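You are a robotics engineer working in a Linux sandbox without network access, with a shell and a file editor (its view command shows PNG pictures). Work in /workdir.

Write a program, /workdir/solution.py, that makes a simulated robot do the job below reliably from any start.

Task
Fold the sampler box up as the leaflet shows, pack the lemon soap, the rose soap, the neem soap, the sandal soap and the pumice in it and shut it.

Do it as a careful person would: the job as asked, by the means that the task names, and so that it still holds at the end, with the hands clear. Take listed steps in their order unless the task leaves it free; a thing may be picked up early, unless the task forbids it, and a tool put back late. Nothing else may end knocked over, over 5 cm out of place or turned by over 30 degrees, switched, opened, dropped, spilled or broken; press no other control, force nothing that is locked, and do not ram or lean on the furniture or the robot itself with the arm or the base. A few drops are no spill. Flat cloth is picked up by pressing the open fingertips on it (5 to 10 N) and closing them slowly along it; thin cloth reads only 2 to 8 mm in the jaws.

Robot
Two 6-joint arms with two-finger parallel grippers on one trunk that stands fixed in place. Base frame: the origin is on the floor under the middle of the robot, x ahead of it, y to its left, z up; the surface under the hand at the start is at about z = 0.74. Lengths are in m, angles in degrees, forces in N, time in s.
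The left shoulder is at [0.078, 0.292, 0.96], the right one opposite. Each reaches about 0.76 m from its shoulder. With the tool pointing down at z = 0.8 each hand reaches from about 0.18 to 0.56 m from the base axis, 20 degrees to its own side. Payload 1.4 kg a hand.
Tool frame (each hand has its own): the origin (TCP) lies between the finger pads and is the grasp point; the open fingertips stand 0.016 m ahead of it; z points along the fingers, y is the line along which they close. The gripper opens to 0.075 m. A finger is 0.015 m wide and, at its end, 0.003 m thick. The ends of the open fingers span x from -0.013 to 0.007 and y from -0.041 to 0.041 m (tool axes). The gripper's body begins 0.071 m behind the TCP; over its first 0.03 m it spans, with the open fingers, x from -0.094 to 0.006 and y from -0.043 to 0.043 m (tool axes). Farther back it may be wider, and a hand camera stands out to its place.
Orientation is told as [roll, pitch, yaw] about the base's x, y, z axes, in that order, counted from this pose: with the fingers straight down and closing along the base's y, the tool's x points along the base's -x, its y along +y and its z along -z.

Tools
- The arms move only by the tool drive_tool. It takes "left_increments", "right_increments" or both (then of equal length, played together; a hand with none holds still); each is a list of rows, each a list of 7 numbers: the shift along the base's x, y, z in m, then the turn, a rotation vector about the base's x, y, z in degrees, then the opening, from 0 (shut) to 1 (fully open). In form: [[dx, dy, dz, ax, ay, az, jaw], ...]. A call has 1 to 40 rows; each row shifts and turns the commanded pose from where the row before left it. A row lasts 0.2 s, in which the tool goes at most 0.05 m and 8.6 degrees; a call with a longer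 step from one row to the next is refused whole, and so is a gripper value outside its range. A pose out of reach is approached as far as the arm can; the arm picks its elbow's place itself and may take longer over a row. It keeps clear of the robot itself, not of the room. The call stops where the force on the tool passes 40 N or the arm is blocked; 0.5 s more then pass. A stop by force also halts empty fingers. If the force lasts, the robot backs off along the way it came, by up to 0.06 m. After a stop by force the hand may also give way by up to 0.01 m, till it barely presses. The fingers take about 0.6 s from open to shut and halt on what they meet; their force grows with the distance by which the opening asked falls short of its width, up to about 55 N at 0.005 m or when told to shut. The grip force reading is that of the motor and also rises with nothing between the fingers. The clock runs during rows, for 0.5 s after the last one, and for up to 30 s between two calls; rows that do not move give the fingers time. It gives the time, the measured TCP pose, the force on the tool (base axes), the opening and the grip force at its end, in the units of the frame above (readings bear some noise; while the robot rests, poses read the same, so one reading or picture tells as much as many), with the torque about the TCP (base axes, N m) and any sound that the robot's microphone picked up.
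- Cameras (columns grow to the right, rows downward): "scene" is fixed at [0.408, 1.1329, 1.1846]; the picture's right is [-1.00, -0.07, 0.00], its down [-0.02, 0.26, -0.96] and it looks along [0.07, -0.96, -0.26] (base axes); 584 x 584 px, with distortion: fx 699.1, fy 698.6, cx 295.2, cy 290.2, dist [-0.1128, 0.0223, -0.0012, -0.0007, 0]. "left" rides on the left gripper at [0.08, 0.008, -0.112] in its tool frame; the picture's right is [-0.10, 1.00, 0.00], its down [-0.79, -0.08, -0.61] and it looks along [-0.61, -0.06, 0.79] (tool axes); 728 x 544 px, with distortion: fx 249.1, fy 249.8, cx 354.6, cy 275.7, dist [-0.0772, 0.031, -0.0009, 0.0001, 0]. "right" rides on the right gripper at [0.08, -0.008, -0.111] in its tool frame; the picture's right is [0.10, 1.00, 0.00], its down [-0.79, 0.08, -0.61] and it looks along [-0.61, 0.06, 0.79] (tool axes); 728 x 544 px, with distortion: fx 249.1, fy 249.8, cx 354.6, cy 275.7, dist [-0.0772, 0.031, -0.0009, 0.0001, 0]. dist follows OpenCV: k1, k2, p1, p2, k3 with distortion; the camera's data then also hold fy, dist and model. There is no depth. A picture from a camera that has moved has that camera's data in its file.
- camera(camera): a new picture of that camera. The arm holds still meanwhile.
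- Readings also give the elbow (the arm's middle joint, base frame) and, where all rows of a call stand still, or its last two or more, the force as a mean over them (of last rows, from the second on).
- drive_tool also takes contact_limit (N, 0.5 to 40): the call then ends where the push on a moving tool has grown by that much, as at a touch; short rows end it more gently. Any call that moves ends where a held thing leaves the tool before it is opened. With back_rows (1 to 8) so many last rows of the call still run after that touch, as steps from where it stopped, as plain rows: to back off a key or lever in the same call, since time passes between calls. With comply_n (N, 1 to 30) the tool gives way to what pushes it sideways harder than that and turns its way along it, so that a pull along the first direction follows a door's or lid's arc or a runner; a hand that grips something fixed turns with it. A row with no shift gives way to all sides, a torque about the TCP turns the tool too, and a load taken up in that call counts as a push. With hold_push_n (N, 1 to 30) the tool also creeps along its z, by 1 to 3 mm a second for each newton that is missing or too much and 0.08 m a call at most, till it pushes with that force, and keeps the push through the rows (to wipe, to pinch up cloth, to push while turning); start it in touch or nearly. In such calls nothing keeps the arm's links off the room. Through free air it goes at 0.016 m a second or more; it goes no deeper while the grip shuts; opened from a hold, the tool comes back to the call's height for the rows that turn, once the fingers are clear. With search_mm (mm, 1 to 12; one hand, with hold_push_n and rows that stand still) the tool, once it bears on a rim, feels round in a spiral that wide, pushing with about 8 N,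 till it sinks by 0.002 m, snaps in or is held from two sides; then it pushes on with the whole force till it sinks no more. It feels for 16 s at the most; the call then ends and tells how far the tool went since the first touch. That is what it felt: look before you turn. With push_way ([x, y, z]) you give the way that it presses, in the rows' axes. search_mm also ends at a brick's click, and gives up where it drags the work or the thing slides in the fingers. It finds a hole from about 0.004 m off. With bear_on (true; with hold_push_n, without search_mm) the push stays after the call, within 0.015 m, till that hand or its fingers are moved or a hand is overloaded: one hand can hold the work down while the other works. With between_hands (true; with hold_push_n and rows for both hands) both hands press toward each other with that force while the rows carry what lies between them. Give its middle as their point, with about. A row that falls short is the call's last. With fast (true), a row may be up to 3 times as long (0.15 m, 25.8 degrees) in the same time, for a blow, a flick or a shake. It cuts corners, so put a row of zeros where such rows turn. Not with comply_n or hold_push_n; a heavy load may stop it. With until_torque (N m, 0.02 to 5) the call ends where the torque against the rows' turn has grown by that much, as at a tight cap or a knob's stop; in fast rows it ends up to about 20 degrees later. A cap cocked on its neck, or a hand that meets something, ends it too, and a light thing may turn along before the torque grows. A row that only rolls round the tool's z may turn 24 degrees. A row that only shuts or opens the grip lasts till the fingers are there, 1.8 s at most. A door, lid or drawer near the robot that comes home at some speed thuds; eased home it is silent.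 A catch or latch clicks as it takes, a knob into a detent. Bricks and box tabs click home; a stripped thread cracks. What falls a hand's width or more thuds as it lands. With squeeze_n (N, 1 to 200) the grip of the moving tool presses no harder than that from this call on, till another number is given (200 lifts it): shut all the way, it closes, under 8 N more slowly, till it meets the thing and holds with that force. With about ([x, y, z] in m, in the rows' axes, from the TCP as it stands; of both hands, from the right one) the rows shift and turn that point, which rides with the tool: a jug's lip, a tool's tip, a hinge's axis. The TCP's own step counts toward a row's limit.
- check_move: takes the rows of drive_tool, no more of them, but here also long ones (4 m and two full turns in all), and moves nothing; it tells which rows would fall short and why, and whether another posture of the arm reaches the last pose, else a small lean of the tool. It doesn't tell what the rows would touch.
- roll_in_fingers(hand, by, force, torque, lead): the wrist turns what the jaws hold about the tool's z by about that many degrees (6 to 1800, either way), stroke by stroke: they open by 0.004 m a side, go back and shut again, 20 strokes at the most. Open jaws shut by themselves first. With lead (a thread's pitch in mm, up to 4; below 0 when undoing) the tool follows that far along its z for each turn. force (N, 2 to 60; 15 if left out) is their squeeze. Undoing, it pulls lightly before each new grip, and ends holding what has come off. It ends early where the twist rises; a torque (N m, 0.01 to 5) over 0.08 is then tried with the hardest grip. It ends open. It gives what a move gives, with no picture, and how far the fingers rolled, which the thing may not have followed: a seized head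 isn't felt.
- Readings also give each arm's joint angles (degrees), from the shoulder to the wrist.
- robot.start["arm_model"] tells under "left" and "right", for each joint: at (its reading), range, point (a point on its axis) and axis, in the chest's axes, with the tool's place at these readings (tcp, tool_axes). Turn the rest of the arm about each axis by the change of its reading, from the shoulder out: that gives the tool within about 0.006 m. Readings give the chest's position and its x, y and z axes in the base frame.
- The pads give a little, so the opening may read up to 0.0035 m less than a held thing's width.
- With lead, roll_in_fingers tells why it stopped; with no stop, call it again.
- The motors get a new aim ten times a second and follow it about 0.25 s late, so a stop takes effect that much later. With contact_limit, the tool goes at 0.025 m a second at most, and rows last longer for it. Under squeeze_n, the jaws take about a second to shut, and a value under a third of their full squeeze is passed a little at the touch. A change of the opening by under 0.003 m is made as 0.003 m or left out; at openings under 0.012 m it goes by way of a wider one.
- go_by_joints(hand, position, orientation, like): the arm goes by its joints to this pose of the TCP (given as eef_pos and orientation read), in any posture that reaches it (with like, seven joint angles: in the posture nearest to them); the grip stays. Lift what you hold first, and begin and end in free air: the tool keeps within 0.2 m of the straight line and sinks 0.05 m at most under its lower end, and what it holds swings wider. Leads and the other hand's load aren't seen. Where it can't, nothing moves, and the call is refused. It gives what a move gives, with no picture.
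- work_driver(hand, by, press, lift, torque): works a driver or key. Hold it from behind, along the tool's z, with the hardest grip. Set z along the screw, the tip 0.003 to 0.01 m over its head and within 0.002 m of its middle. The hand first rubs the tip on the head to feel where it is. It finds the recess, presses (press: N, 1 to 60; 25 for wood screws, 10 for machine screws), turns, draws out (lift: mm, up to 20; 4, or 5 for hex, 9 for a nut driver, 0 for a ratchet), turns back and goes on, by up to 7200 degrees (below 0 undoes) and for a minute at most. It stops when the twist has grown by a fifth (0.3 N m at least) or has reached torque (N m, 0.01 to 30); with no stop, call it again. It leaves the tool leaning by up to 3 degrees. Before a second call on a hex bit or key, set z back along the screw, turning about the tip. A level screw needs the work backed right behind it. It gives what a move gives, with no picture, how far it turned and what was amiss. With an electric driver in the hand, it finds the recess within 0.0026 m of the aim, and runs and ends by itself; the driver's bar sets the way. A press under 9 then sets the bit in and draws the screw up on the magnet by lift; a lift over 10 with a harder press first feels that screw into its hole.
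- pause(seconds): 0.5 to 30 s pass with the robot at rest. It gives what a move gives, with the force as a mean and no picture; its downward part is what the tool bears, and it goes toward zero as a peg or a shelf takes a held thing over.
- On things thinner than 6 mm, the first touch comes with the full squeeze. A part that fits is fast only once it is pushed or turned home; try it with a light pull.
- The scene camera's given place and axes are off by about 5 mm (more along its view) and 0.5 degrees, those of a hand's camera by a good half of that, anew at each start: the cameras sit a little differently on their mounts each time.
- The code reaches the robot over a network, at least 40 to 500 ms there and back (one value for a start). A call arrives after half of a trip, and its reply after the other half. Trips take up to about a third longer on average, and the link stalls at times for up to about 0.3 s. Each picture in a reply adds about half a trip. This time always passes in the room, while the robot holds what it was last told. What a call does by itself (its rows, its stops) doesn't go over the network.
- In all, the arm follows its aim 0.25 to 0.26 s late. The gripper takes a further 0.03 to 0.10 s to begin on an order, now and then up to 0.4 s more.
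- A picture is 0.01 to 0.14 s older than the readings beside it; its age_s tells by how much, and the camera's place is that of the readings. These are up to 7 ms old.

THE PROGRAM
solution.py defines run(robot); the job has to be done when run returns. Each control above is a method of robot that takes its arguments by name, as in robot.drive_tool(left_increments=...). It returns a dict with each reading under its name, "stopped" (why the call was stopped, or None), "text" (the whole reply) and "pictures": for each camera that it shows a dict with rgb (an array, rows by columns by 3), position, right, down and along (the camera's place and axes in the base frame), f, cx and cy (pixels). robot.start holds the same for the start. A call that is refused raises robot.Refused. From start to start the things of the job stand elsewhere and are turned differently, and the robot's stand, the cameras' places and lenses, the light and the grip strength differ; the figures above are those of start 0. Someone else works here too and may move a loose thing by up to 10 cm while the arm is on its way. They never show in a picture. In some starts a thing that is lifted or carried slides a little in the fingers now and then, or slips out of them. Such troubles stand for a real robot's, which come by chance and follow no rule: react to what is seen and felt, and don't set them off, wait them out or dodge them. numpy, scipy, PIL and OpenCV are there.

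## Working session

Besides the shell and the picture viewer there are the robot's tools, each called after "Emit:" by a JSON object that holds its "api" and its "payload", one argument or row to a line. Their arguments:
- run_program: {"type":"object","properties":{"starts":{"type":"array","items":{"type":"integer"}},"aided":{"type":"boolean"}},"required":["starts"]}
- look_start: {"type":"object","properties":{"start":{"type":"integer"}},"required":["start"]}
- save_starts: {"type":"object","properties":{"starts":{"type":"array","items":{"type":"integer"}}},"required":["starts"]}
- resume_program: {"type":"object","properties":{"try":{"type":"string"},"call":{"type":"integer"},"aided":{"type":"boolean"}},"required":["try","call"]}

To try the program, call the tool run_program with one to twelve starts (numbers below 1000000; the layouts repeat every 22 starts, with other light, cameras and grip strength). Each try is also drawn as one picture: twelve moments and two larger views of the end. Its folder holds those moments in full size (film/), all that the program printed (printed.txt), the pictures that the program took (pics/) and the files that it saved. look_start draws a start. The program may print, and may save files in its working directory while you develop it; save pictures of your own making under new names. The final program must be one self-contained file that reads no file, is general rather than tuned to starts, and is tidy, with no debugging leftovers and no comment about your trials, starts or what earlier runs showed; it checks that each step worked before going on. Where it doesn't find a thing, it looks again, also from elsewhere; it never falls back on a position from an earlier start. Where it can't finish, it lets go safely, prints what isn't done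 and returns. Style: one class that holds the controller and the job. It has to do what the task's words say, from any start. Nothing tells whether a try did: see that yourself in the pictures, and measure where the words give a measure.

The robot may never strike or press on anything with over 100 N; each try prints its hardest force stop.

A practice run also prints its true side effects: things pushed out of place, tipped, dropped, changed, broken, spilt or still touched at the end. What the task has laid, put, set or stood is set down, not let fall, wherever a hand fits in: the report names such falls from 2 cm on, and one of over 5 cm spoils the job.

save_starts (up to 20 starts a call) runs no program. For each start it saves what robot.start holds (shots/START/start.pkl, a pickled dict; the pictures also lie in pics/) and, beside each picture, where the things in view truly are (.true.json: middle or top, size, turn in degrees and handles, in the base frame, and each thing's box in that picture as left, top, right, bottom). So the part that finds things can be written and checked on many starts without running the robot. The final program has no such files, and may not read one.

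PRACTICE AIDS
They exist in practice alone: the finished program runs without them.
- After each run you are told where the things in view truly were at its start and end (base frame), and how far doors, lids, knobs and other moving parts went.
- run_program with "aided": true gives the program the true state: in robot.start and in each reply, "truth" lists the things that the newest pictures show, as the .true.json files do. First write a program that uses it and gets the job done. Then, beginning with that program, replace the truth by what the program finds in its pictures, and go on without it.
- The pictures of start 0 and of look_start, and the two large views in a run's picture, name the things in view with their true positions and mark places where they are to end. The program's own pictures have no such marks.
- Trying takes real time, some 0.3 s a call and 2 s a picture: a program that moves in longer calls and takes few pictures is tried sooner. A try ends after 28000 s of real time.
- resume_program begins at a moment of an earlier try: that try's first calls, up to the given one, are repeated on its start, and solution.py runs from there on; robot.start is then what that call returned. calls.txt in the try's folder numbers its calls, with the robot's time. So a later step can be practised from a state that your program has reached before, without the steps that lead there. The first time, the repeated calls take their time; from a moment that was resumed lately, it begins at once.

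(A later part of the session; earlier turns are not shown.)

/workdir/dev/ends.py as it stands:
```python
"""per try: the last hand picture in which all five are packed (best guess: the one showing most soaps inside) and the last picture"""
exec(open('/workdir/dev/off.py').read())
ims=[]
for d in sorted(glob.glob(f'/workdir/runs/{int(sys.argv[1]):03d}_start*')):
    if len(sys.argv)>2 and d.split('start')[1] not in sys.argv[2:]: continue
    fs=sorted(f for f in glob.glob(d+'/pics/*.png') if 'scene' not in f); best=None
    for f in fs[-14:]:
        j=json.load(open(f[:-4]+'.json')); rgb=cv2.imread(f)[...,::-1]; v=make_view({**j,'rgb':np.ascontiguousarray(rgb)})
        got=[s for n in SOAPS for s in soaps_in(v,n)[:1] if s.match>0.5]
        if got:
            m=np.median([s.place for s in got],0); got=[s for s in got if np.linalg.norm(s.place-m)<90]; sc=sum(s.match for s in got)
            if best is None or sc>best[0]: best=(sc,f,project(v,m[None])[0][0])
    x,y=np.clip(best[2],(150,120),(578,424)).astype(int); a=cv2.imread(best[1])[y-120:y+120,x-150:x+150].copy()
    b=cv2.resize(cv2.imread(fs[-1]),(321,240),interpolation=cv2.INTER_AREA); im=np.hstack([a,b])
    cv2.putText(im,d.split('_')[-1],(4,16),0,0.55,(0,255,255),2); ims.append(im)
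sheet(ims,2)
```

Emit:
{"api": "run_program", "payload": {
  "starts": [214,215,216,217,218,219,220,221,222,223]
}}

```text
start 214: the program ran to its end; ended at 953 s after 473 calls; force stops 0; side effects: none; picture: runs/136_start214/film.png
truly, at the start (base frame, m): sampler box middle [0.447, -0.135, 0.741], turned -77.0 degrees; lemon soap middle [0.535, 0.078, 0.749], turned -174.0 degrees; sampler box inside top [0.449, -0.134, 0.743], turned -77.0 degrees; rose soap middle [0.383, -0.357, 0.749], turned -8.0 degrees; neem soap middle [0.418, 0.091, 0.749], turned -72.0 degrees; sandal soap middle [0.592, -0.308, 0.749], turned -141.0 degrees; pumice middle [0.297, 0.046, 0.749], turned 86.0 degrees; sampler box right front ear middle [0.383, -0.259, 0.741], turned to -0.0 degrees (shut 90.0, open 0.0); sampler box right side middle [0.471, -0.238, 0.741], turned to -0.0 degrees (shut 90.0, open 0.0); sampler box wall top middle [0.333, -0.161, 0.741], turned to -0.0 degrees (shut 90.0, open 0.0); sampler box front wall middle [0.36, -0.155, 0.741], turned to -0.0 degrees (shut 90.0, open 0.0); sampler box inner wall middle [0.306, -0.168, 0.741], turned to -0.0 degrees (shut 90.0, open 0.0); sampler box right back ear middle [0.558, -0.218, 0.741], turned to 0.0 degrees (shut 90.0, open 0.0); drain grid middle [0.585, -0.445, 0.748], turned -90.0 degrees; bristle head middle [0.515, -0.525, 0.758], turned -90.0 degrees; sampler box back wall middle [0.534, -0.114, 0.741], turned to -0.0 degrees (shut 90.0, open 0.0)
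truly, at the end (base frame, m): sampler box left side middle [0.354, 0.023, 0.766], turned to 90.1 degrees (shut 90.0, open 0.0); sampler box left lid wing middle [0.358, 0.016, 0.772], turned to 100.2 degrees (shut 90.0, open 0.0); sampler box right side middle [0.355, -0.14, 0.766], turned to 89.6 degrees (shut 90.0, open 0.0); sampler box right lid wing middle [0.359, -0.132, 0.772], turned to 100.2 degrees (shut 90.0, open 0.0); red tray middle [0.352, -0.58, 0.754], turned -90.0 degrees; sampler box left back ear middle [0.415, -0.004, 0.766], turned to 89.4 degrees (shut 90.0, open 0.0); sampler box wall top middle [0.293, -0.059, 0.791], turned to 86.5 degrees (shut 90.0, open 0.0); sampler box lid flap middle [0.301, -0.059, 0.769], turned to 86.6 degrees (shut 90.0, open 0.0); sampler box front wall middle [0.29, -0.059, 0.766], turned to 89.4 degrees (shut 90.0, open 0.0); sampler box inner wall middle [0.297, -0.059, 0.767], turned to 92.7 degrees (shut 90.0, open 0.0); sampler box lid middle [0.361, -0.058, 0.79], turned to 93.0 degrees (shut 90.0, open 0.0); bristle head middle [0.515, -0.525, 0.758], turned -90.0 degrees; sampler box back wall middle [0.42, -0.058, 0.766], turned to 87.5 degrees (shut 90.0, open 0.0); drain grid middle [0.585, -0.445, 0.748], turned -90.0 degrees; drip dish middle [0.525, -0.63, 0.756], turned -90.0 degrees; soap chamber middle [0.605, -0.54, 0.759], turned -90.0 degrees
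truly, parts that move: sampler box right front ear turns from 90 (shut) to 0 (open) degrees: -0 at the start, -63.3 to 154.3 on the way, 89.6 at the end; sampler box right side turns from 90 (shut) to 0 (open) degrees: -0 at the start, -0 to 156.1 on the way, 89.6 at the end; sampler box wall top turns from 90 (shut) to 0 (open) degrees: -0 at the start, -0 to 97.5 on the way, 86.5 at the end; sampler box front wall turns from 90 (shut) to 0 (open) degrees: -0 at the start, -0 to 90 on the way, 89.4 at the end; sampler box inner wall turns from 90 (shut) to 0 (open) degrees: -0 at the start, -0 to 111.4 on the way, 92.7 at the end; sampler box right back ear turns from 90 (shut) to 0 (open) degrees: 0 at the start, -59.5 to 153 on the way, 89.4 at the end; sampler box back wall turns from 90 (shut) to 0 (open) degrees: -0 at the start, -0.7 to 90.5 on the way, 87.5 at the end; sampler box left front ear turns from 90 (shut) to 0 (open) degrees: -0 at the start, -59.1 to 151.3 on the way, 89.6 at the end
Trouble while trying to pack the soaps and the pumice: the fingers missed the pumice

start 215: the program ran to its end; ended at 885 s after 448 calls; force stops 0; side effects: none; picture: runs/136_start215/film.png
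truly, at the start (base frame, m): sampler box middle [0.432, 0.034, 0.741], turned -107.0 degrees; lemon soap middle [0.433, 0.296, 0.749], turned 16.0 degrees; sampler box inside top [0.434, 0.033, 0.743], turned -107.0 degrees; rose soap middle [0.403, -0.143, 0.749], turned 98.0 degrees; neem soap middle [0.347, 0.272, 0.749], turned 120.0 degrees; sandal soap middle [0.543, -0.215, 0.749], turned -87.0 degrees; pumice middle [0.63, 0.265, 0.749], turned -3.0 degrees; sampler box right front ear middle [0.314, -0.04, 0.741], turned to -0.0 degrees (shut 90.0, open 0.0); sampler box right side middle [0.401, -0.068, 0.741], turned to -0.0 degrees (shut 90.0, open 0.0); sampler box right back ear middle [0.485, -0.094, 0.741], turned to 0.0 degrees (shut 90.0, open 0.0); sampler box front wall middle [0.347, 0.06, 0.741], turned to -0.0 degrees (shut 90.0, open 0.0); sampler box wall top middle [0.321, 0.069, 0.741], turned to -0.0 degrees (shut 90.0, open 0.0); sampler box inner wall middle [0.294, 0.077, 0.741], turned to 0.0 degrees (shut 90.0, open 0.0); sampler box left front ear middle [0.378, 0.162, 0.741], turned to -0.0 degrees (shut 90.0, open 0.0); sampler box back wall middle [0.518, 0.007, 0.741], turned to -0.0 degrees (shut 90.0, open 0.0); sampler box right lid wing middle [0.572, -0.11, 0.741], turned to 0.0 degrees (shut 90.0, open 0.0)
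truly, at the end (base frame, m): sampler box middle [0.374, 0.049, 0.741], turned -92.0 degrees; rose soap middle [0.402, 0.006, 0.752], turned -2.0 degrees; neem soap middle [0.4, 0.048, 0.752], turned 177.0 degrees; sandal soap middle [0.349, 0.084, 0.752], turned -94.0 degrees; pumice middle [0.347, 0.017, 0.752], turned -93.0 degrees; sampler box right side middle [0.371, -0.033, 0.766], turned to 90.0 degrees (shut 90.0, open 0.0); sampler box left side middle [0.377, 0.13, 0.766], turned to 90.3 degrees (shut 90.0, open 0.0); red tray middle [0.402, -0.43, 0.754], turned -90.0 degrees; sampler box left lid wing middle [0.381, 0.122, 0.772], turned to 99.8 degrees (shut 90.0, open 0.0); sampler box right back ear middle [0.433, -0.008, 0.766], turned to 89.4 degrees (shut 90.0, open 0.0); sampler box wall top middle [0.312, 0.051, 0.791], turned to 85.4 degrees (shut 90.0, open 0.0); sampler box lid flap middle [0.321, 0.051, 0.769], turned to 86.4 degrees (shut 90.0, open 0.0); sampler box front wall middle [0.309, 0.051, 0.766], turned to 89.4 degrees (shut 90.0, open 0.0); sampler box left back ear middle [0.438, 0.1, 0.766], turned to 89.5 degrees (shut 90.0, open 0.0); sampler box inner wall middle [0.316, 0.051, 0.767], turned to 93.7 degrees (shut 90.0, open 0.0); sampler box lid middle [0.381, 0.048, 0.79], turned to 93.3 degrees (shut 90.0, open 0.0)
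truly, parts that move: sampler box right front ear turns from 90 (shut) to 0 (open) degrees: -0 at the start, -59.6 to 152.9 on the way, 89.6 at the end; sampler box right side turns from 90 (shut) to 0 (open) degrees: -0 at the start, -0 to 154.9 on the way, 90 at the end; sampler box right back ear turns from 90 (shut) to 0 (open) degrees: 0 at the start, -56.5 to 154.6 on the way, 89.4 at the end; sampler box front wall turns from 90 (shut) to 0 (open) degrees: -0 at the start, -0.1 to 90.3 on the way, 89.4 at the end; sampler box wall top turns from 90 (shut) to 0 (open) degrees: -0 at the start, -0 to 98.1 on the way, 85.4 at the end; sampler box inner wall turns from 90 (shut) to 0 (open) degrees: 0 at the start, 0 to 111.4 on the way, 93.7 at the end; sampler box left front ear turns from 90 (shut) to 0 (open) degrees: -0 at the start, -60.4 to 154.1 on the way, 89.6 at the end; sampler box back wall turns from 90 (shut) to 0 (open) degrees: -0 at the start, -0.7 to 90.5 on the way, 87.5 at the end
Trouble while trying to pack the soaps and the pumice: stopped in row 1 (right hand): the held thing left the tool; the commanded pose is now the measured one

start 216: the program ran to its end; ended at 922 s after 481 calls; force stops 0; side effects: none; picture: runs/136_start216/film.png
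truly, at the start (base frame, m): sampler box middle [0.294, -0.065, 0.741], turned -106.0 degrees; lemon soap middle [0.54, 0.086, 0.749], turned -39.0 degrees; sampler box inside top [0.296, -0.065, 0.743], turned -106.0 degrees; rose soap middle [0.567, -0.248, 0.749], turned 110.0 degrees; neem soap middle [0.333, 0.188, 0.749], turned -40.0 degrees; sandal soap middle [0.249, -0.272, 0.749], turned -139.0 degrees; pumice middle [0.524, 0.184, 0.749], turned 78.0 degrees; sampler box right back ear middle [0.351, -0.191, 0.741], turned to 0.0 degrees (shut 90.0, open 0.0); sampler box back wall middle [0.38, -0.089, 0.741], turned to -0.0 degrees (shut 90.0, open 0.0); sampler box right side middle [0.266, -0.167, 0.741], turned to -0.0 degrees (shut 90.0, open 0.0); sampler box right lid wing middle [0.439, -0.204, 0.741], turned to 0.0 degrees (shut 90.0, open 0.0); sampler box lid middle [0.461, -0.111, 0.741], turned to -0.0 degrees (shut 90.0, open 0.0); sampler box left side middle [0.323, 0.037, 0.741], turned to -0.0 degrees (shut 90.0, open 0.0); sampler box left back ear middle [0.408, 0.013, 0.741], turned to 0.0 degrees (shut 90.0, open 0.0); sampler box left front ear middle [0.236, 0.062, 0.741], turned to -0.0 degrees (shut 90.0, open 0.0); sampler box right front ear middle [0.179, -0.143, 0.741], turned to -0.0 degrees (shut 90.0, open 0.0)
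truly, at the end (base frame, m): red tray middle [0.302, -0.53, 0.754], turned -90.0 degrees; bristle head middle [0.465, -0.475, 0.758], turned -90.0 degrees; sampler box left side middle [0.356, 0.0, 0.766], turned to 90.2 degrees (shut 90.0, open 0.0); sampler box left lid wing middle [0.361, -0.007, 0.772], turned to 99.9 degrees (shut 90.0, open 0.0); sampler box right side middle [0.364, -0.162, 0.766], turned to 90.7 degrees (shut 90.0, open 0.0); sampler box right lid wing middle [0.368, -0.155, 0.772], turned to 99.9 degrees (shut 90.0, open 0.0); drain grid middle [0.535, -0.395, 0.748], turned -90.0 degrees; sampler box left back ear middle [0.419, -0.024, 0.766], turned to 89.4 degrees (shut 90.0, open 0.0); drip dish middle [0.475, -0.58, 0.756], turned -90.0 degrees; sampler box wall top middle [0.299, -0.084, 0.791], turned to 82.5 degrees (shut 90.0, open 0.0); sampler box lid flap middle [0.307, -0.084, 0.769], turned to 86.5 degrees (shut 90.0, open 0.0); sampler box inner wall middle [0.303, -0.084, 0.767], turned to 96.6 degrees (shut 90.0, open 0.0); sampler box front wall middle [0.296, -0.085, 0.766], turned to 89.5 degrees (shut 90.0, open 0.0); sampler box lid middle [0.367, -0.081, 0.79], turned to 93.1 degrees (shut 90.0, open 0.0); sampler box right back ear middle [0.424, -0.132, 0.766], turned to 89.5 degrees (shut 90.0, open 0.0); soap chamber middle [0.555, -0.49, 0.759], turned -90.0 degrees
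truly, parts that move: sampler box right back ear turns from 90 (shut) to 0 (open) degrees: 0 at the start, -59.9 to 153.1 on the way, 89.5 at the end; sampler box back wall turns from 90 (shut) to 0 (open) degrees: -0 at the start, -0.9 to 90.5 on the way, 87.5 at the end; sampler box right side turns from 90 (shut) to 0 (open) degrees: -0 at the start, -0 to 156.2 on the way, 90.7 at the end; sampler box right lid wing turns from 90 (shut) to 0 (open) degrees: 0 at the start, -0.1 to 172 on the way, 99.9 at the end; sampler box lid turns from 90 (shut) to 0 (open) degrees: -0 at the start, -0 to 93.1 on the way, 93.1 at the end; sampler box left side turns from 90 (shut) to 0 (open) degrees: -0 at the start, -0 to 155.3 on the way, 90.2 at the end; sampler box left back ear turns from 90 (shut) to 0 (open) degrees: 0 at the start, -58.3 to 154.9 on the way, 89.4 at the end; sampler box left front ear turns from 90 (shut) to 0 (open) degrees: -0 at the start, -60.7 to 150.7 on the way, 89.6 at the end
Trouble while trying to pack the soaps and the pumice: stopped in row 1 (left hand): the held thing left the tool; the commanded pose is now the measured one
Trouble while trying to pack the soaps and the pumice: stopped in row 1 (left hand): the held thing left the tool; the commanded pose is now the measured one

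start 217: the program ran to its end; ended at 956 s after 455 calls; force stops 0; side effects: none; picture: runs/136_start217/film.png
truly, at the start (base frame, m): sampler box middle [0.396, 0.035, 0.741], turned -104.0 degrees; lemon soap middle [0.502, 0.334, 0.749], turned 13.0 degrees; sampler box inside top [0.398, 0.035, 0.743], turned -104.0 degrees; rose soap middle [0.383, -0.178, 0.749], turned -13.0 degrees; neem soap middle [0.607, 0.293, 0.749], turned -144.0 degrees; sandal soap middle [0.485, -0.22, 0.749], turned -87.0 degrees; pumice middle [0.376, 0.251, 0.749], turned -39.0 degrees; sampler box left front ear middle [0.335, 0.16, 0.741], turned to -0.0 degrees (shut 90.0, open 0.0); sampler box left side middle [0.423, 0.138, 0.741], turned to -0.0 degrees (shut 90.0, open 0.0); red tray middle [0.352, -0.38, 0.754], turned -90.0 degrees; sampler box left back ear middle [0.508, 0.116, 0.741], turned to 0.0 degrees (shut 90.0, open 0.0); sampler box front wall middle [0.31, 0.057, 0.741], turned to -0.0 degrees (shut 90.0, open 0.0); sampler box wall top middle [0.283, 0.064, 0.741], turned to -0.0 degrees (shut 90.0, open 0.0); sampler box inner wall middle [0.256, 0.071, 0.741], turned to -0.0 degrees (shut 90.0, open 0.0); sampler box back wall middle [0.483, 0.013, 0.741], turned to -0.0 degrees (shut 90.0, open 0.0); drip dish middle [0.525, -0.43, 0.756], turned -90.0 degrees
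truly, at the end (base frame, m): sampler box middle [0.369, 0.044, 0.741], turned -95.0 degrees; rose soap middle [0.39, 0.0, 0.752], turned -5.0 degrees; neem soap middle [0.343, 0.014, 0.752], turned -95.0 degrees; sandal soap middle [0.393, 0.044, 0.752], turned -5.0 degrees; pumice middle [0.346, 0.08, 0.752], turned -96.0 degrees; red tray middle [0.352, -0.38, 0.754], turned -90.0 degrees; sampler box right side middle [0.362, -0.037, 0.766], turned to 90.0 degrees (shut 90.0, open 0.0); sampler box left side middle [0.375, 0.125, 0.766], turned to 90.7 degrees (shut 90.0, open 0.0); sampler box left lid wing middle [0.379, 0.118, 0.772], turned to 100.4 degrees (shut 90.0, open 0.0); bristle head middle [0.515, -0.325, 0.758], turned -90.0 degrees; sampler box wall top middle [0.307, 0.049, 0.791], turned to 81.5 degrees (shut 90.0, open 0.0); sampler box front wall middle [0.304, 0.05, 0.766], turned to 89.5 degrees (shut 90.0, open 0.0); sampler box inner wall middle [0.311, 0.049, 0.767], turned to 97.6 degrees (shut 90.0, open 0.0); sampler box lid flap middle [0.316, 0.049, 0.769], turned to 86.4 degrees (shut 90.0, open 0.0); sampler box left back ear middle [0.434, 0.093, 0.766], turned to 89.5 degrees (shut 90.0, open 0.0); sampler box lid middle [0.376, 0.044, 0.79], turned to 93.3 degrees (shut 90.0, open 0.0)
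truly, parts that move: sampler box left front ear turns from 90 (shut) to 0 (open) degrees: -0 at the start, -63.1 to 151.5 on the way, 89.6 at the end; sampler box left side turns from 90 (shut) to 0 (open) degrees: -0 at the start, -0 to 156 on the way, 90.7 at the end; sampler box left back ear turns from 90 (shut) to 0 (open) degrees: 0 at the start, -59.4 to 154 on the way, 89.5 at the end; sampler box front wall turns from 90 (shut) to 0 (open) degrees: -0 at the start, -0 to 90.5 on the way, 89.5 at the end; sampler box wall top turns from 90 (shut) to 0 (open) degrees: -0 at the start, -0 to 98.3 on the way, 81.5 at the end; sampler box inner wall turns from 90 (shut) to 0 (open) degrees: -0 at the start, -0 to 109.8 on the way, 97.6 at the end; sampler box back wall turns from 90 (shut) to 0 (open) degrees: -0 at the start, -0.7 to 90.5 on the way, 87.5 at the end; sampler box right side turns from 90 (shut) to 0 (open) degrees: -0 at the start, -0 to 154.2 on the way, 90 at the end
Trouble while trying to pack the soaps and the pumice: stopped in row 4 (right hand): the held thing left the tool; the commanded pose is now the measured one
Trouble while trying to pack the soaps and the pumice: stopped in row 2 (right hand): the held thing left the tool; the commanded pose is now the measured one

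start 218: the program ran to its end; ended at 779 s after 403 calls; force stops 0; side effects: none; picture: runs/136_start218/film.png
truly, at the start (base frame, m): sampler box middle [0.349, -0.086, 0.741], turned -91.0 degrees; lemon soap middle [0.315, 0.197, 0.749], turned 10.0 degrees; sampler box inside top [0.35, -0.086, 0.743], turned -91.0 degrees; rose soap middle [0.394, -0.285, 0.749], turned 177.0 degrees; neem soap middle [0.589, 0.128, 0.749], turned 51.0 degrees; sandal soap middle [0.283, -0.295, 0.749], turned -59.0 degrees; pumice middle [0.36, 0.101, 0.749], turned -167.0 degrees; sampler box right side middle [0.347, -0.192, 0.741], turned to -0.0 degrees (shut 90.0, open 0.0); sampler box right back ear middle [0.436, -0.193, 0.741], turned to 0.0 degrees (shut 90.0, open 0.0); sampler box right front ear middle [0.257, -0.19, 0.741], turned to -0.0 degrees (shut 90.0, open 0.0); sampler box back wall middle [0.438, -0.087, 0.741], turned to -0.0 degrees (shut 90.0, open 0.0); sampler box front wall middle [0.259, -0.084, 0.741], turned to -0.0 degrees (shut 90.0, open 0.0); sampler box wall top middle [0.232, -0.084, 0.741], turned to -0.0 degrees (shut 90.0, open 0.0); sampler box inner wall middle [0.204, -0.083, 0.741], turned to 0.0 degrees (shut 90.0, open 0.0); sampler box right lid wing middle [0.523, -0.183, 0.741], turned to 0.0 degrees (shut 90.0, open 0.0); sampler box lid middle [0.522, -0.088, 0.741], turned to -0.0 degrees (shut 90.0, open 0.0)
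truly, at the end (base frame, m): red tray middle [0.302, -0.53, 0.754], turned -90.0 degrees; bristle head middle [0.465, -0.475, 0.758], turned -90.0 degrees; sampler box left side middle [0.346, -0.002, 0.766], turned to 90.0 degrees (shut 90.0, open 0.0); sampler box left lid wing middle [0.351, -0.01, 0.772], turned to 99.7 degrees (shut 90.0, open 0.0); sampler box right side middle [0.355, -0.165, 0.766], turned to 90.4 degrees (shut 90.0, open 0.0); drain grid middle [0.535, -0.395, 0.748], turned -90.0 degrees; sampler box left back ear middle [0.409, -0.026, 0.766], turned to 89.4 degrees (shut 90.0, open 0.0); drip dish middle [0.475, -0.58, 0.756], turned -90.0 degrees; sampler box wall top middle [0.289, -0.087, 0.791], turned to 80.3 degrees (shut 90.0, open 0.0); sampler box front wall middle [0.286, -0.088, 0.766], turned to 89.5 degrees (shut 90.0, open 0.0); sampler box inner wall middle [0.293, -0.087, 0.767], turned to 98.7 degrees (shut 90.0, open 0.0); sampler box lid flap middle [0.297, -0.087, 0.768], turned to 86.3 degrees (shut 90.0, open 0.0); soap chamber middle [0.555, -0.49, 0.759], turned -90.0 degrees; sampler box lid middle [0.357, -0.083, 0.789], turned to 93.4 degrees (shut 90.0, open 0.0); sampler box back wall middle [0.416, -0.08, 0.766], turned to 87.5 degrees (shut 90.0, open 0.0); push cap middle [0.565, -0.575, 0.75], turned -90.0 degrees
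truly, parts that move: sampler box right side turns from 90 (shut) to 0 (open) degrees: -0 at the start, -0 to 154.4 on the way, 90.4 at the end; sampler box right back ear turns from 90 (shut) to 0 (open) degrees: 0 at the start, -57.6 to 153.6 on the way, 89.5 at the end; sampler box right front ear turns from 90 (shut) to 0 (open) degrees: -0 at the start, -57.6 to 150.4 on the way, 89.6 at the end; sampler box back wall turns from 90 (shut) to 0 (open) degrees: -0 at the start, -0.5 to 90.5 on the way, 87.5 at the end; sampler box front wall turns from 90 (shut) to 0 (open) degrees: -0 at the start, -0 to 90.3 on the way, 89.5 at the end; sampler box wall top turns from 90 (shut) to 0 (open) degrees: -0 at the start, -0 to 97.6 on the way, 80.3 at the end; sampler box inner wall turns from 90 (shut) to 0 (open) degrees: 0 at the start, 0 to 109.7 on the way, 98.7 at the end; sampler box right lid wing turns from 90 (shut) to 0 (open) degrees: 0 at the start, -0.4 to 172 on the way, 100.2 at the end

start 219: the program ran to its end; ended at 920 s after 465 calls; force stops 0; side effects: none; picture: runs/136_start219/film.png
truly, at the start (base frame, m): sampler box middle [0.466, -0.124, 0.741], turned -121.0 degrees; lemon soap middle [0.419, 0.082, 0.749], turned 40.0 degrees; sampler box inside top [0.467, -0.125, 0.743], turned -121.0 degrees; rose soap middle [0.522, -0.41, 0.749], turned 44.0 degrees; neem soap middle [0.542, 0.071, 0.749], turned 70.0 degrees; sandal soap middle [0.424, -0.34, 0.749], turned -32.0 degrees; pumice middle [0.62, 0.054, 0.749], turned 37.0 degrees; sampler box right front ear middle [0.334, -0.168, 0.741], turned to -0.0 degrees (shut 90.0, open 0.0); sampler box right side middle [0.411, -0.215, 0.741], turned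 to -0.0 degrees (shut 90.0, open 0.0); sampler box front wall middle [0.389, -0.078, 0.741], turned to -0.0 degrees (shut 90.0, open 0.0); sampler box wall top middle [0.366, -0.063, 0.741], turned to -0.0 degrees (shut 90.0, open 0.0); sampler box inner wall middle [0.342, -0.049, 0.741], turned to -0.0 degrees (shut 90.0, open 0.0); sampler box right back ear middle [0.487, -0.261, 0.741], turned to 0.0 degrees (shut 90.0, open 0.0); sampler box back wall middle [0.542, -0.17, 0.741], turned to -0.0 degrees (shut 90.0, open 0.0); sampler box left front ear middle [0.443, 0.014, 0.741], turned to -0.0 degrees (shut 90.0, open 0.0); sampler box right lid wing middle [0.567, -0.297, 0.741], turned to 0.0 degrees (shut 90.0, open 0.0)
truly, at the end (base frame, m): sampler box right side middle [0.387, -0.186, 0.766], turned to 90.9 degrees (shut 90.0, open 0.0); sampler box right lid wing middle [0.391, -0.179, 0.772], turned to 99.6 degrees (shut 90.0, open 0.0); sampler box left side middle [0.379, -0.023, 0.766], turned to 89.7 degrees (shut 90.0, open 0.0); sampler box left lid wing middle [0.384, -0.031, 0.772], turned to 99.5 degrees (shut 90.0, open 0.0); sampler box wall top middle [0.322, -0.108, 0.791], turned to 85.3 degrees (shut 90.0, open 0.0); red tray middle [0.452, -0.58, 0.754], turned -90.0 degrees; sampler box front wall middle [0.318, -0.108, 0.766], turned to 89.4 degrees (shut 90.0, open 0.0); sampler box lid flap middle [0.33, -0.107, 0.77], turned to 86.7 degrees (shut 90.0, open 0.0); sampler box inner wall middle [0.325, -0.108, 0.767], turned to 93.8 degrees (shut 90.0, open 0.0); sampler box left back ear middle [0.442, -0.048, 0.766], turned to 89.4 degrees (shut 90.0, open 0.0); sampler box lid middle [0.39, -0.105, 0.79], turned to 92.9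 degrees (shut 90.0, open 0.0); sampler box back wall middle [0.449, -0.102, 0.766], turned to 87.5 degrees (shut 90.0, open 0.0); bristle head middle [0.615, -0.525, 0.758], turned -90.0 degrees; drain grid middle [0.685, -0.445, 0.748], turned -90.0 degrees; drip dish middle [0.625, -0.63, 0.756], turned -90.0 degrees
truly, parts that move: sampler box right front ear turns from 90 (shut) to 0 (open) degrees: -0 at the start, -60.5 to 150.6 on the way, 89.6 at the end; sampler box right side turns from 90 (shut) to 0 (open) degrees: -0 at the start, -0 to 155.3 on the way, 90.9 at the end; sampler box front wall turns from 90 (shut) to 0 (open) degrees: -0 at the start, -0 to 90.5 on the way, 89.4 at the end; sampler box wall top turns from 90 (shut) to 0 (open) degrees: -0 at the start, -0 to 97.9 on the way, 85.3 at the end; sampler box inner wall turns from 90 (shut) to 0 (open) degrees: -0 at the start, -0 to 110.7 on the way, 93.8 at the end; sampler box right back ear turns from 90 (shut) to 0 (open) degrees: 0 at the start, -59 to 153.3 on the way, 89.5 at the end; sampler box back wall turns from 90 (shut) to 0 (open) degrees: -0 at the start, -0.8 to 90.5 on the way, 87.5 at the end; sampler box left front ear turns from 90 (shut) to 0 (open) degrees: -0 at the start, -39.2 to 151.1 on the way, 89.6 at the end

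start 220: the program ran to its end; ended at 858 s after 457 calls; force stops 0; side effects: none; picture: runs/136_start220/film.png
truly, at the start (base frame, m): sampler box middle [0.43, -0.001, 0.741], turned -89.0 degrees; lemon soap middle [0.334, 0.196, 0.749], turned 147.0 degrees; sampler box inside top [0.432, -0.001, 0.743], turned -89.0 degrees; rose soap middle [0.461, -0.212, 0.749], turned -100.0 degrees; neem soap middle [0.627, 0.235, 0.749], turned 140.0 degrees; sandal soap middle [0.368, -0.192, 0.749], turned -151.0 degrees; pumice middle [0.493, 0.192, 0.749], turned -55.0 degrees; sampler box right front ear middle [0.34, -0.108, 0.741], turned to -0.0 degrees (shut 90.0, open 0.0); sampler box left front ear middle [0.339, 0.104, 0.741], turned to -0.0 degrees (shut 90.0, open 0.0); sampler box left side middle [0.429, 0.105, 0.741], turned to -0.0 degrees (shut 90.0, open 0.0); sampler box right side middle [0.431, -0.107, 0.741], turned to -0.0 degrees (shut 90.0, open 0.0); sampler box wall top middle [0.313, -0.002, 0.741], turned to -0.0 degrees (shut 90.0, open 0.0); sampler box inner wall middle [0.285, -0.002, 0.741], turned to -0.0 degrees (shut 90.0, open 0.0); sampler box front wall middle [0.341, -0.002, 0.741], turned to -0.0 degrees (shut 90.0, open 0.0); sampler box left back ear middle [0.518, 0.106, 0.741], turned to 0.0 degrees (shut 90.0, open 0.0); sampler box right back ear middle [0.52, -0.106, 0.741], turned to 0.0 degrees (shut 90.0, open 0.0)
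truly, at the end (base frame, m): red tray middle [0.402, -0.43, 0.754], turned -90.0 degrees; sampler box right side middle [0.361, -0.089, 0.766], turned to 90.2 degrees (shut 90.0, open 0.0); sampler box left side middle [0.356, 0.074, 0.766], turned to 90.0 degrees (shut 90.0, open 0.0); sampler box right lid wing middle [0.365, -0.081, 0.774], turned to 99.7 degrees (shut 90.0, open 0.0); sampler box left lid wing middle [0.36, 0.066, 0.774], turned to 99.4 degrees (shut 90.0, open 0.0); sampler box left back ear middle [0.418, 0.048, 0.766], turned to 89.4 degrees (shut 90.0, open 0.0); sampler box wall top middle [0.297, -0.009, 0.791], turned to 81.6 degrees (shut 90.0, open 0.0); sampler box lid flap middle [0.305, -0.009, 0.772], turned to 87.9 degrees (shut 90.0, open 0.0); sampler box front wall middle [0.294, -0.01, 0.766], turned to 89.5 degrees (shut 90.0, open 0.0); sampler box inner wall middle [0.301, -0.009, 0.767], turned to 97.5 degrees (shut 90.0, open 0.0); sampler box lid middle [0.366, -0.007, 0.791], turned to 91.6 degrees (shut 90.0, open 0.0); bristle head middle [0.565, -0.375, 0.758], turned -90.0 degrees; sampler box back wall middle [0.424, -0.006, 0.766], turned to 87.4 degrees (shut 90.0, open 0.0); drip dish middle [0.575, -0.48, 0.756], turned -90.0 degrees; drain grid middle [0.635, -0.295, 0.748], turned -90.0 degrees; soap chamber middle [0.655, -0.39, 0.759], turned -90.0 degrees
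truly, parts that move: sampler box right front ear turns from 90 (shut) to 0 (open) degrees: -0 at the start, -60 to 149 on the way, 89.6 at the end; sampler box left front ear turns from 90 (shut) to 0 (open) degrees: -0 at the start, -62.2 to 152.9 on the way, 89.6 at the end; sampler box left side turns from 90 (shut) to 0 (open) degrees: -0 at the start, -0 to 155.8 on the way, 90 at the end; sampler box right side turns from 90 (shut) to 0 (open) degrees: -0 at the start, -0 to 155.1 on the way, 90.2 at the end; sampler box wall top turns from 90 (shut) to 0 (open) degrees: -0 at the start, -0 to 98.2 on the way, 81.6 at the end; sampler box inner wall turns from 90 (shut) to 0 (open) degrees: -0 at the start, -0 to 110.6 on the way, 97.5 at the end; sampler box front wall turns from 90 (shut) to 0 (open) degrees: -0 at the start, -0.1 to 90.5 on the way, 89.5 at the end; sampler box left back ear turns from 90 (shut) to 0 (open) degrees: 0 at the start, -58.9 to 154.6 on the way, 89.4 at the end

start 221: the program ran to its end; ended at 798 s after 416 calls; force stops 0; side effects: none; picture: runs/136_start221/film.png
truly, at the start (base frame, m): sampler box middle [0.415, -0.055, 0.741], turned -78.0 degrees; lemon soap middle [0.317, 0.212, 0.749], turned 87.0 degrees; sampler box inside top [0.417, -0.055, 0.743], turned -78.0 degrees; rose soap middle [0.315, -0.247, 0.749], turned 68.0 degrees; neem soap middle [0.5, 0.223, 0.749], turned -72.0 degrees; sandal soap middle [0.311, -0.318, 0.749], turned 17.0 degrees; pumice middle [0.428, 0.207, 0.749], turned -22.0 degrees; sampler box right front ear middle [0.348, -0.177, 0.741], turned to -0.0 degrees (shut 90.0, open 0.0); sampler box right side middle [0.436, -0.159, 0.741], turned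 to -0.0 degrees (shut 90.0, open 0.0); sampler box front wall middle [0.328, -0.073, 0.741], turned to -0.0 degrees (shut 90.0, open 0.0); sampler box wall top middle [0.3, -0.078, 0.741], turned to -0.0 degrees (shut 90.0, open 0.0); sampler box inner wall middle [0.273, -0.084, 0.741], turned to -0.0 degrees (shut 90.0, open 0.0); sampler box right back ear middle [0.523, -0.141, 0.741], turned to 0.0 degrees (shut 90.0, open 0.0); sampler box back wall middle [0.503, -0.037, 0.741], turned to -0.0 degrees (shut 90.0, open 0.0); sampler box left front ear middle [0.305, 0.031, 0.741], turned to -0.0 degrees (shut 90.0, open 0.0); sampler box left side middle [0.394, 0.049, 0.741], turned to -0.0 degrees (shut 90.0, open 0.0)
truly, at the end (base frame, m): red tray middle [0.352, -0.48, 0.754], turned -90.0 degrees; sampler box left side middle [0.366, 0.03, 0.766], turned to 90.2 degrees (shut 90.0, open 0.0); sampler box right side middle [0.372, -0.133, 0.766], turned to 90.6 degrees (shut 90.0, open 0.0); sampler box left lid wing middle [0.37, 0.023, 0.772], turned to 99.6 degrees (shut 90.0, open 0.0); sampler box right lid wing middle [0.376, -0.125, 0.772], turned to 99.7 degrees (shut 90.0, open 0.0); bristle head middle [0.515, -0.425, 0.758], turned -90.0 degrees; sampler box left back ear middle [0.428, 0.005, 0.766], turned to 89.4 degrees (shut 90.0, open 0.0); sampler box wall top middle [0.307, -0.054, 0.791], turned to 79.9 degrees (shut 90.0, open 0.0); sampler box front wall middle [0.304, -0.054, 0.766], turned to 89.5 degrees (shut 90.0, open 0.0); sampler box lid flap middle [0.316, -0.054, 0.769], turned to 86.7 degrees (shut 90.0, open 0.0); sampler box inner wall middle [0.311, -0.054, 0.768], turned to 99.1 degrees (shut 90.0, open 0.0); sampler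 box lid middle [0.376, -0.051, 0.79], turned to 93.0 degrees (shut 90.0, open 0.0); drain grid middle [0.585, -0.345, 0.748], turned -90.0 degrees; drip dish middle [0.525, -0.53, 0.756], turned -90.0 degrees; sampler box back wall middle [0.435, -0.049, 0.766], turned to 87.5 degrees (shut 90.0, open 0.0); soap chamber middle [0.605, -0.44, 0.759], turned -90.0 degrees
truly, parts that move: sampler box right front ear turns from 90 (shut) to 0 (open) degrees: -0 at the start, -55.7 to 153.3 on the way, 89.6 at the end; sampler box right side turns from 90 (shut) to 0 (open) degrees: -0 at the start, -0 to 153.8 on the way, 90.6 at the end; sampler box front wall turns from 90 (shut) to 0 (open) degrees: -0 at the start, -0 to 90.2 on the way, 89.5 at the end; sampler box wall top turns from 90 (shut) to 0 (open) degrees: -0 at the start, -0 to 97.5 on the way, 79.9 at the end; sampler box inner wall turns from 90 (shut) to 0 (open) degrees: -0 at the start, -0 to 110.6 on the way, 99.1 at the end; sampler box right back ear turns from 90 (shut) to 0 (open) degrees: 0 at the start, -55.6 to 156 on the way, 89.5 at the end; sampler box back wall turns from 90 (shut) to 0 (open) degrees: -0 at the start, -0.8 to 90.5 on the way, 87.5 at the end; sampler box left front ear turns from 90 (shut) to 0 (open) degrees: -0 at the start, -61.1 to 152.3 on the way, 89.6 at the end

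start 222: the program ran to its end; ended at 1100 s after 506 calls; force stops 0; side effects: none; picture: runs/136_start222/film.png
truly, at the start (base frame, m): sampler box middle [0.464, -0.067, 0.741], turned 84.0 degrees; lemon soap middle [0.292, 0.175, 0.749], turned -82.0 degrees; sampler box inside top [0.462, -0.067, 0.743], turned 84.0 degrees; rose soap middle [0.388, -0.307, 0.749], turned 58.0 degrees; neem soap middle [0.218, 0.152, 0.749], turned 132.0 degrees; sandal soap middle [0.287, -0.242, 0.749], turned -108.0 degrees; pumice middle [0.385, 0.175, 0.749], turned 57.0 degrees; sampler box right lid wing middle [0.299, 0.047, 0.741], turned to 0.0 degrees (shut 90.0, open 0.0); sampler box right back ear middle [0.388, 0.048, 0.741], turned to 0.0 degrees (shut 90.0, open 0.0); sampler box lid middle [0.292, -0.048, 0.741], turned to -0.0 degrees (shut 90.0, open 0.0); sampler box back wall middle [0.375, -0.057, 0.741], turned to -0.0 degrees (shut 90.0, open 0.0); sampler box right side middle [0.476, 0.038, 0.741], turned to -0.0 degrees (shut 90.0, open 0.0); sampler box lid flap middle [0.213, -0.039, 0.741], turned to 0.0 degrees (shut 90.0, open 0.0); sampler box left lid wing middle [0.278, -0.142, 0.741], turned to 0.0 degrees (shut 90.0, open 0.0); sampler box left back ear middle [0.364, -0.163, 0.741], turned to 0.0 degrees (shut 90.0, open 0.0); sampler box left side middle [0.452, -0.173, 0.741], turned to -0.0 degrees (shut 90.0, open 0.0)
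truly, at the end (base frame, m): red tray middle [0.302, -0.53, 0.754], turned -90.0 degrees; bristle head middle [0.465, -0.475, 0.758], turned -90.0 degrees; sampler box left side middle [0.35, 0.004, 0.766], turned to 89.9 degrees (shut 90.0, open 0.0); sampler box left lid wing middle [0.355, -0.004, 0.772], turned to 100.7 degrees (shut 90.0, open 0.0); sampler box right side middle [0.356, -0.159, 0.766], turned to 89.8 degrees (shut 90.0, open 0.0); sampler box right lid wing middle [0.36, -0.151, 0.772], turned to 100.4 degrees (shut 90.0, open 0.0); drain grid middle [0.535, -0.395, 0.748], turned -90.0 degrees; sampler box left back ear middle [0.413, -0.022, 0.766], turned to 89.4 degrees (shut 90.0, open 0.0); sampler box wall top middle [0.292, -0.08, 0.791], turned to 80.7 degrees (shut 90.0, open 0.0); drip dish middle [0.475, -0.58, 0.756], turned -90.0 degrees; sampler box lid flap middle [0.3, -0.079, 0.77], turned to 86.8 degrees (shut 90.0, open 0.0); sampler box inner wall middle [0.295, -0.079, 0.767], turned to 98.4 degrees (shut 90.0, open 0.0); sampler box lid middle [0.36, -0.077, 0.79], turned to 92.9 degrees (shut 90.0, open 0.0); sampler box front wall middle [0.288, -0.08, 0.766], turned to 89.5 degrees (shut 90.0, open 0.0); soap chamber middle [0.555, -0.49, 0.759], turned -90.0 degrees; sampler box back wall middle [0.419, -0.076, 0.766], turned to 87.5 degrees (shut 90.0, open 0.0)
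truly, parts that move: sampler box right lid wing turns from 90 (shut) to 0 (open) degrees: 0 at the start, -0.1 to 172 on the way, 100.4 at the end; sampler box right back ear turns from 90 (shut) to 0 (open) degrees: 0 at the start, -56.9 to 155.4 on the way, 89.4 at the end; sampler box lid turns from 90 (shut) to 0 (open) degrees: -0 at the start, -0 to 92.9 on the way, 92.9 at the end; sampler box back wall turns from 90 (shut) to 0 (open) degrees: -0 at the start, -0.6 to 90.5 on the way, 87.5 at the end; sampler box right side turns from 90 (shut) to 0 (open) degrees: -0 at the start, -0 to 154.2 on the way, 89.8 at the end; sampler box lid flap turns from 90 (shut) to 0 (open) degrees: 0 at the start, 0 to 103.2 on the way, 86.8 at the end; sampler box left lid wing turns from 90 (shut) to 0 (open) degrees: 0 at the start, -0.4 to 172 on the way, 100.7 at the end; sampler box left back ear turns from 90 (shut) to 0 (open) degrees: 0 at the start, -44.4 to 154 on the way, 89.4 at the end

start 223: the program ran to its end; ended at 877 s after 464 calls; force stops 0; side effects: none; picture: runs/136_start223/film.png
truly, at the start (base frame, m): sampler box middle [0.401, -0.044, 0.741], turned -90.0 degrees; lemon soap middle [0.463, 0.152, 0.749], turned -16.0 degrees; sampler box inside top [0.403, -0.044, 0.743], turned -90.0 degrees; rose soap middle [0.42, -0.282, 0.749], turned 156.0 degrees; neem soap middle [0.366, 0.163, 0.749], turned -94.0 degrees; sandal soap middle [0.687, -0.238, 0.749], turned 126.0 degrees; pumice middle [0.628, 0.173, 0.749], turned -98.0 degrees; sampler box right front ear middle [0.311, -0.151, 0.741], turned to -0.0 degrees (shut 90.0, open 0.0); sampler box right side middle [0.402, -0.15, 0.741], turned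 to -0.0 degrees (shut 90.0, open 0.0); sampler box left front ear middle [0.31, 0.061, 0.741], turned to -0.0 degrees (shut 90.0, open 0.0); sampler box front wall middle [0.312, -0.045, 0.741], turned to -0.0 degrees (shut 90.0, open 0.0); sampler box right back ear middle [0.49, -0.15, 0.741], turned to 0.0 degrees (shut 90.0, open 0.0); sampler box wall top middle [0.284, -0.045, 0.741], turned to -0.0 degrees (shut 90.0, open 0.0); sampler box inner wall middle [0.257, -0.045, 0.741], turned to -0.0 degrees (shut 90.0, open 0.0); sampler box left side middle [0.401, 0.062, 0.741], turned to -0.0 degrees (shut 90.0, open 0.0); sampler box back wall middle [0.49, -0.044, 0.741], turned to -0.0 degrees (shut 90.0, open 0.0)
truly, at the end (base frame, m): sampler box middle [0.374, -0.044, 0.741], turned -96.0 degrees; sampler box right side middle [0.365, -0.124, 0.766], turned to 90.8 degrees (shut 90.0, open 0.0); sampler box left side middle [0.383, 0.038, 0.766], turned to 89.9 degrees (shut 90.0, open 0.0); sampler box right lid wing middle [0.37, -0.117, 0.774], turned to 100.2 degrees (shut 90.0, open 0.0); sampler box left lid wing middle [0.386, 0.03, 0.774], turned to 99.7 degrees (shut 90.0, open 0.0); red tray middle [0.402, -0.53, 0.754], turned -90.0 degrees; sampler box wall top middle [0.313, -0.037, 0.791], turned to 80.2 degrees (shut 90.0, open 0.0); sampler box right back ear middle [0.429, -0.103, 0.766], turned to 89.5 degrees (shut 90.0, open 0.0); sampler box lid flap middle [0.321, -0.038, 0.773], turned to 88.3 degrees (shut 90.0, open 0.0); sampler box front wall middle [0.31, -0.037, 0.766], turned to 89.5 degrees (shut 90.0, open 0.0); sampler box inner wall middle [0.317, -0.037, 0.767], turned to 98.8 degrees (shut 90.0, open 0.0); sampler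 box left back ear middle [0.441, 0.004, 0.766], turned to 89.4 degrees (shut 90.0, open 0.0); sampler box lid middle [0.381, -0.044, 0.792], turned to 91.2 degrees (shut 90.0, open 0.0); bristle head middle [0.565, -0.475, 0.758], turned -90.0 degrees; sampler box back wall middle [0.439, -0.051, 0.766], turned to 87.4 degrees (shut 90.0, open 0.0); drain grid middle [0.635, -0.395, 0.748], turned -90.0 degrees
truly, parts that move: sampler box right front ear turns from 90 (shut) to 0 (open) degrees: -0 at the start, -60.4 to 153.4 on the way, 89.6 at the end; sampler box right side turns from 90 (shut) to 0 (open) degrees: -0 at the start, -0 to 155.2 on the way, 90.8 at the end; sampler box left front ear turns from 90 (shut) to 0 (open) degrees: -0 at the start, -41.2 to 150.4 on the way, 89.6 at the end; sampler box front wall turns from 90 (shut) to 0 (open) degrees: -0 at the start, -0.1 to 90.5 on the way, 89.5 at the end; sampler box right back ear turns from 90 (shut) to 0 (open) degrees: 0 at the start, -58 to 157.9 on the way, 89.5 at the end; sampler box wall top turns from 90 (shut) to 0 (open) degrees: -0 at the start, -0 to 97.9 on the way, 80.2 at the end; sampler box inner wall turns from 90 (shut) to 0 (open) degrees: -0 at the start, -0 to 110 on the way, 98.8 at the end; sampler box left side turns from 90 (shut) to 0 (open) degrees: -0 at the start, -0 to 149.9 on the way, 89.9 at the end
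Trouble while trying to shut the lid: the lid has slipped from the finger
```

```bash
cd /workdir && cmp solution.py dev/final_v7.py && echo same && python3 dev/ends.py 136 && ls -la v/a.png && wc -l solution.py
```

```text
same
-rw-r--r-- 1 agent agent 2288579 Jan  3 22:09 v/a.png
2224 solution.py
```

View /workdir/v/a.png

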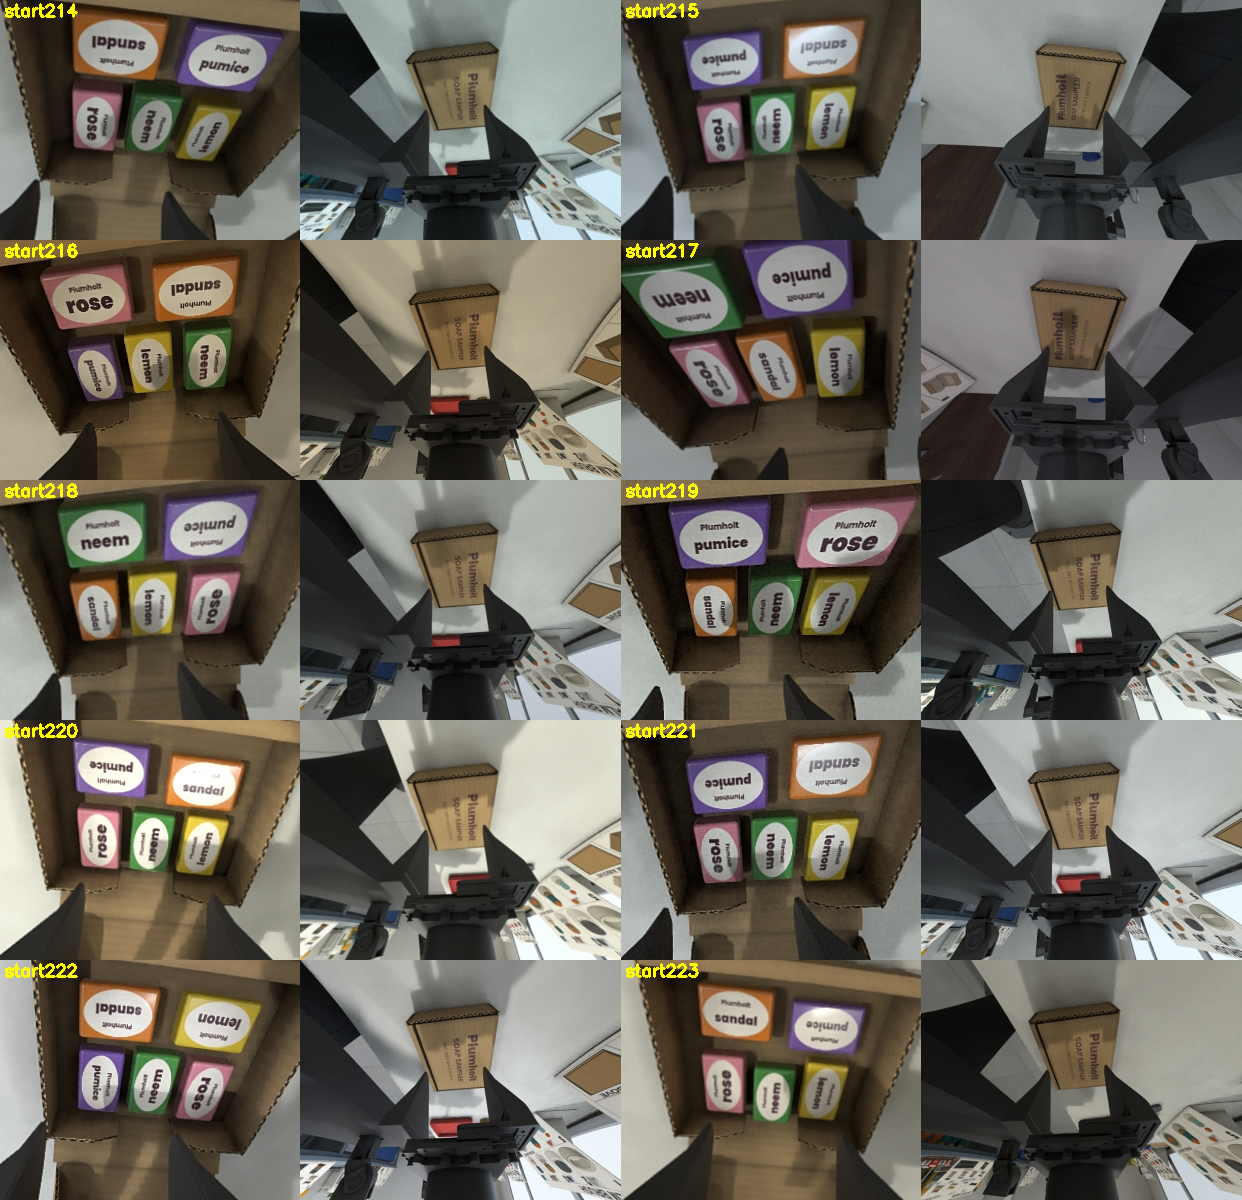

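```bash
cd /workdir && cat dev/ends.py; ls; ls runs 2>/dev/null | tail -30
```

```text
"""per try: the last hand picture in which all five are packed (best guess: the one showing most soaps inside) and the last picture"""
exec(open('/workdir/dev/off.py').read())
ims=[]
for d in sorted(glob.glob(f'/workdir/runs/{int(sys.argv[1]):03d}_start*')):
    if len(sys.argv)>2 and d.split('start')[1] not in sys.argv[2:]: continue
    fs=sorted(f for f in glob.glob(d+'/pics/*.png') if 'scene' not in f); best=None
    for f in fs[-14:]:
        j=json.load(open(f[:-4]+'.json')); rgb=cv2.imread(f)[...,::-1]; v=make_view({**j,'rgb':np.ascontiguousarray(rgb)})
        got=[s for n in SOAPS for s in soaps_in(v,n)[:1] if s.match>0.5]
        if got:
            m=np.median([s.place for s in got],0); got=[s for s in got if np.linalg.norm(s.place-m)<90]; sc=sum(s.match for s in got)
            if best is None or sc>best[0]: best=(sc,f,project(v,m[None])[0][0])
    x,y=np.clip(best[2],(150,120),(578,424)).astype(int); a=cv2.imread(best[1])[y-120:y+120,x-150:x+150].copy()
    b=cv2.resize(cv2.imread(fs[-1]),(321,240),interpolation=cv2.INTER_AREA); im=np.hstack([a,b])
    cv2.putText(im,d.split('_')[-1],(4,16),0,0.55,(0,255,255),2); ims.append(im)
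sheet(ims,2)
__pycache__
dev
mk.sh
pics
prog
runs
shots
solution.py
start0
v
134_start300
134_start301
134_start302
134_start303
134_start304
134_start305
134_start306
134_start307
135_start202
135_start203
135_start204
135_start205
135_start206
135_start207
135_start208
135_start209
135_start210
135_start211
135_start212
135_start213
136_start214
136_start215
136_start216
136_start217
136_start218
136_start219
136_start220
136_start221
136_start222
136_start223
```

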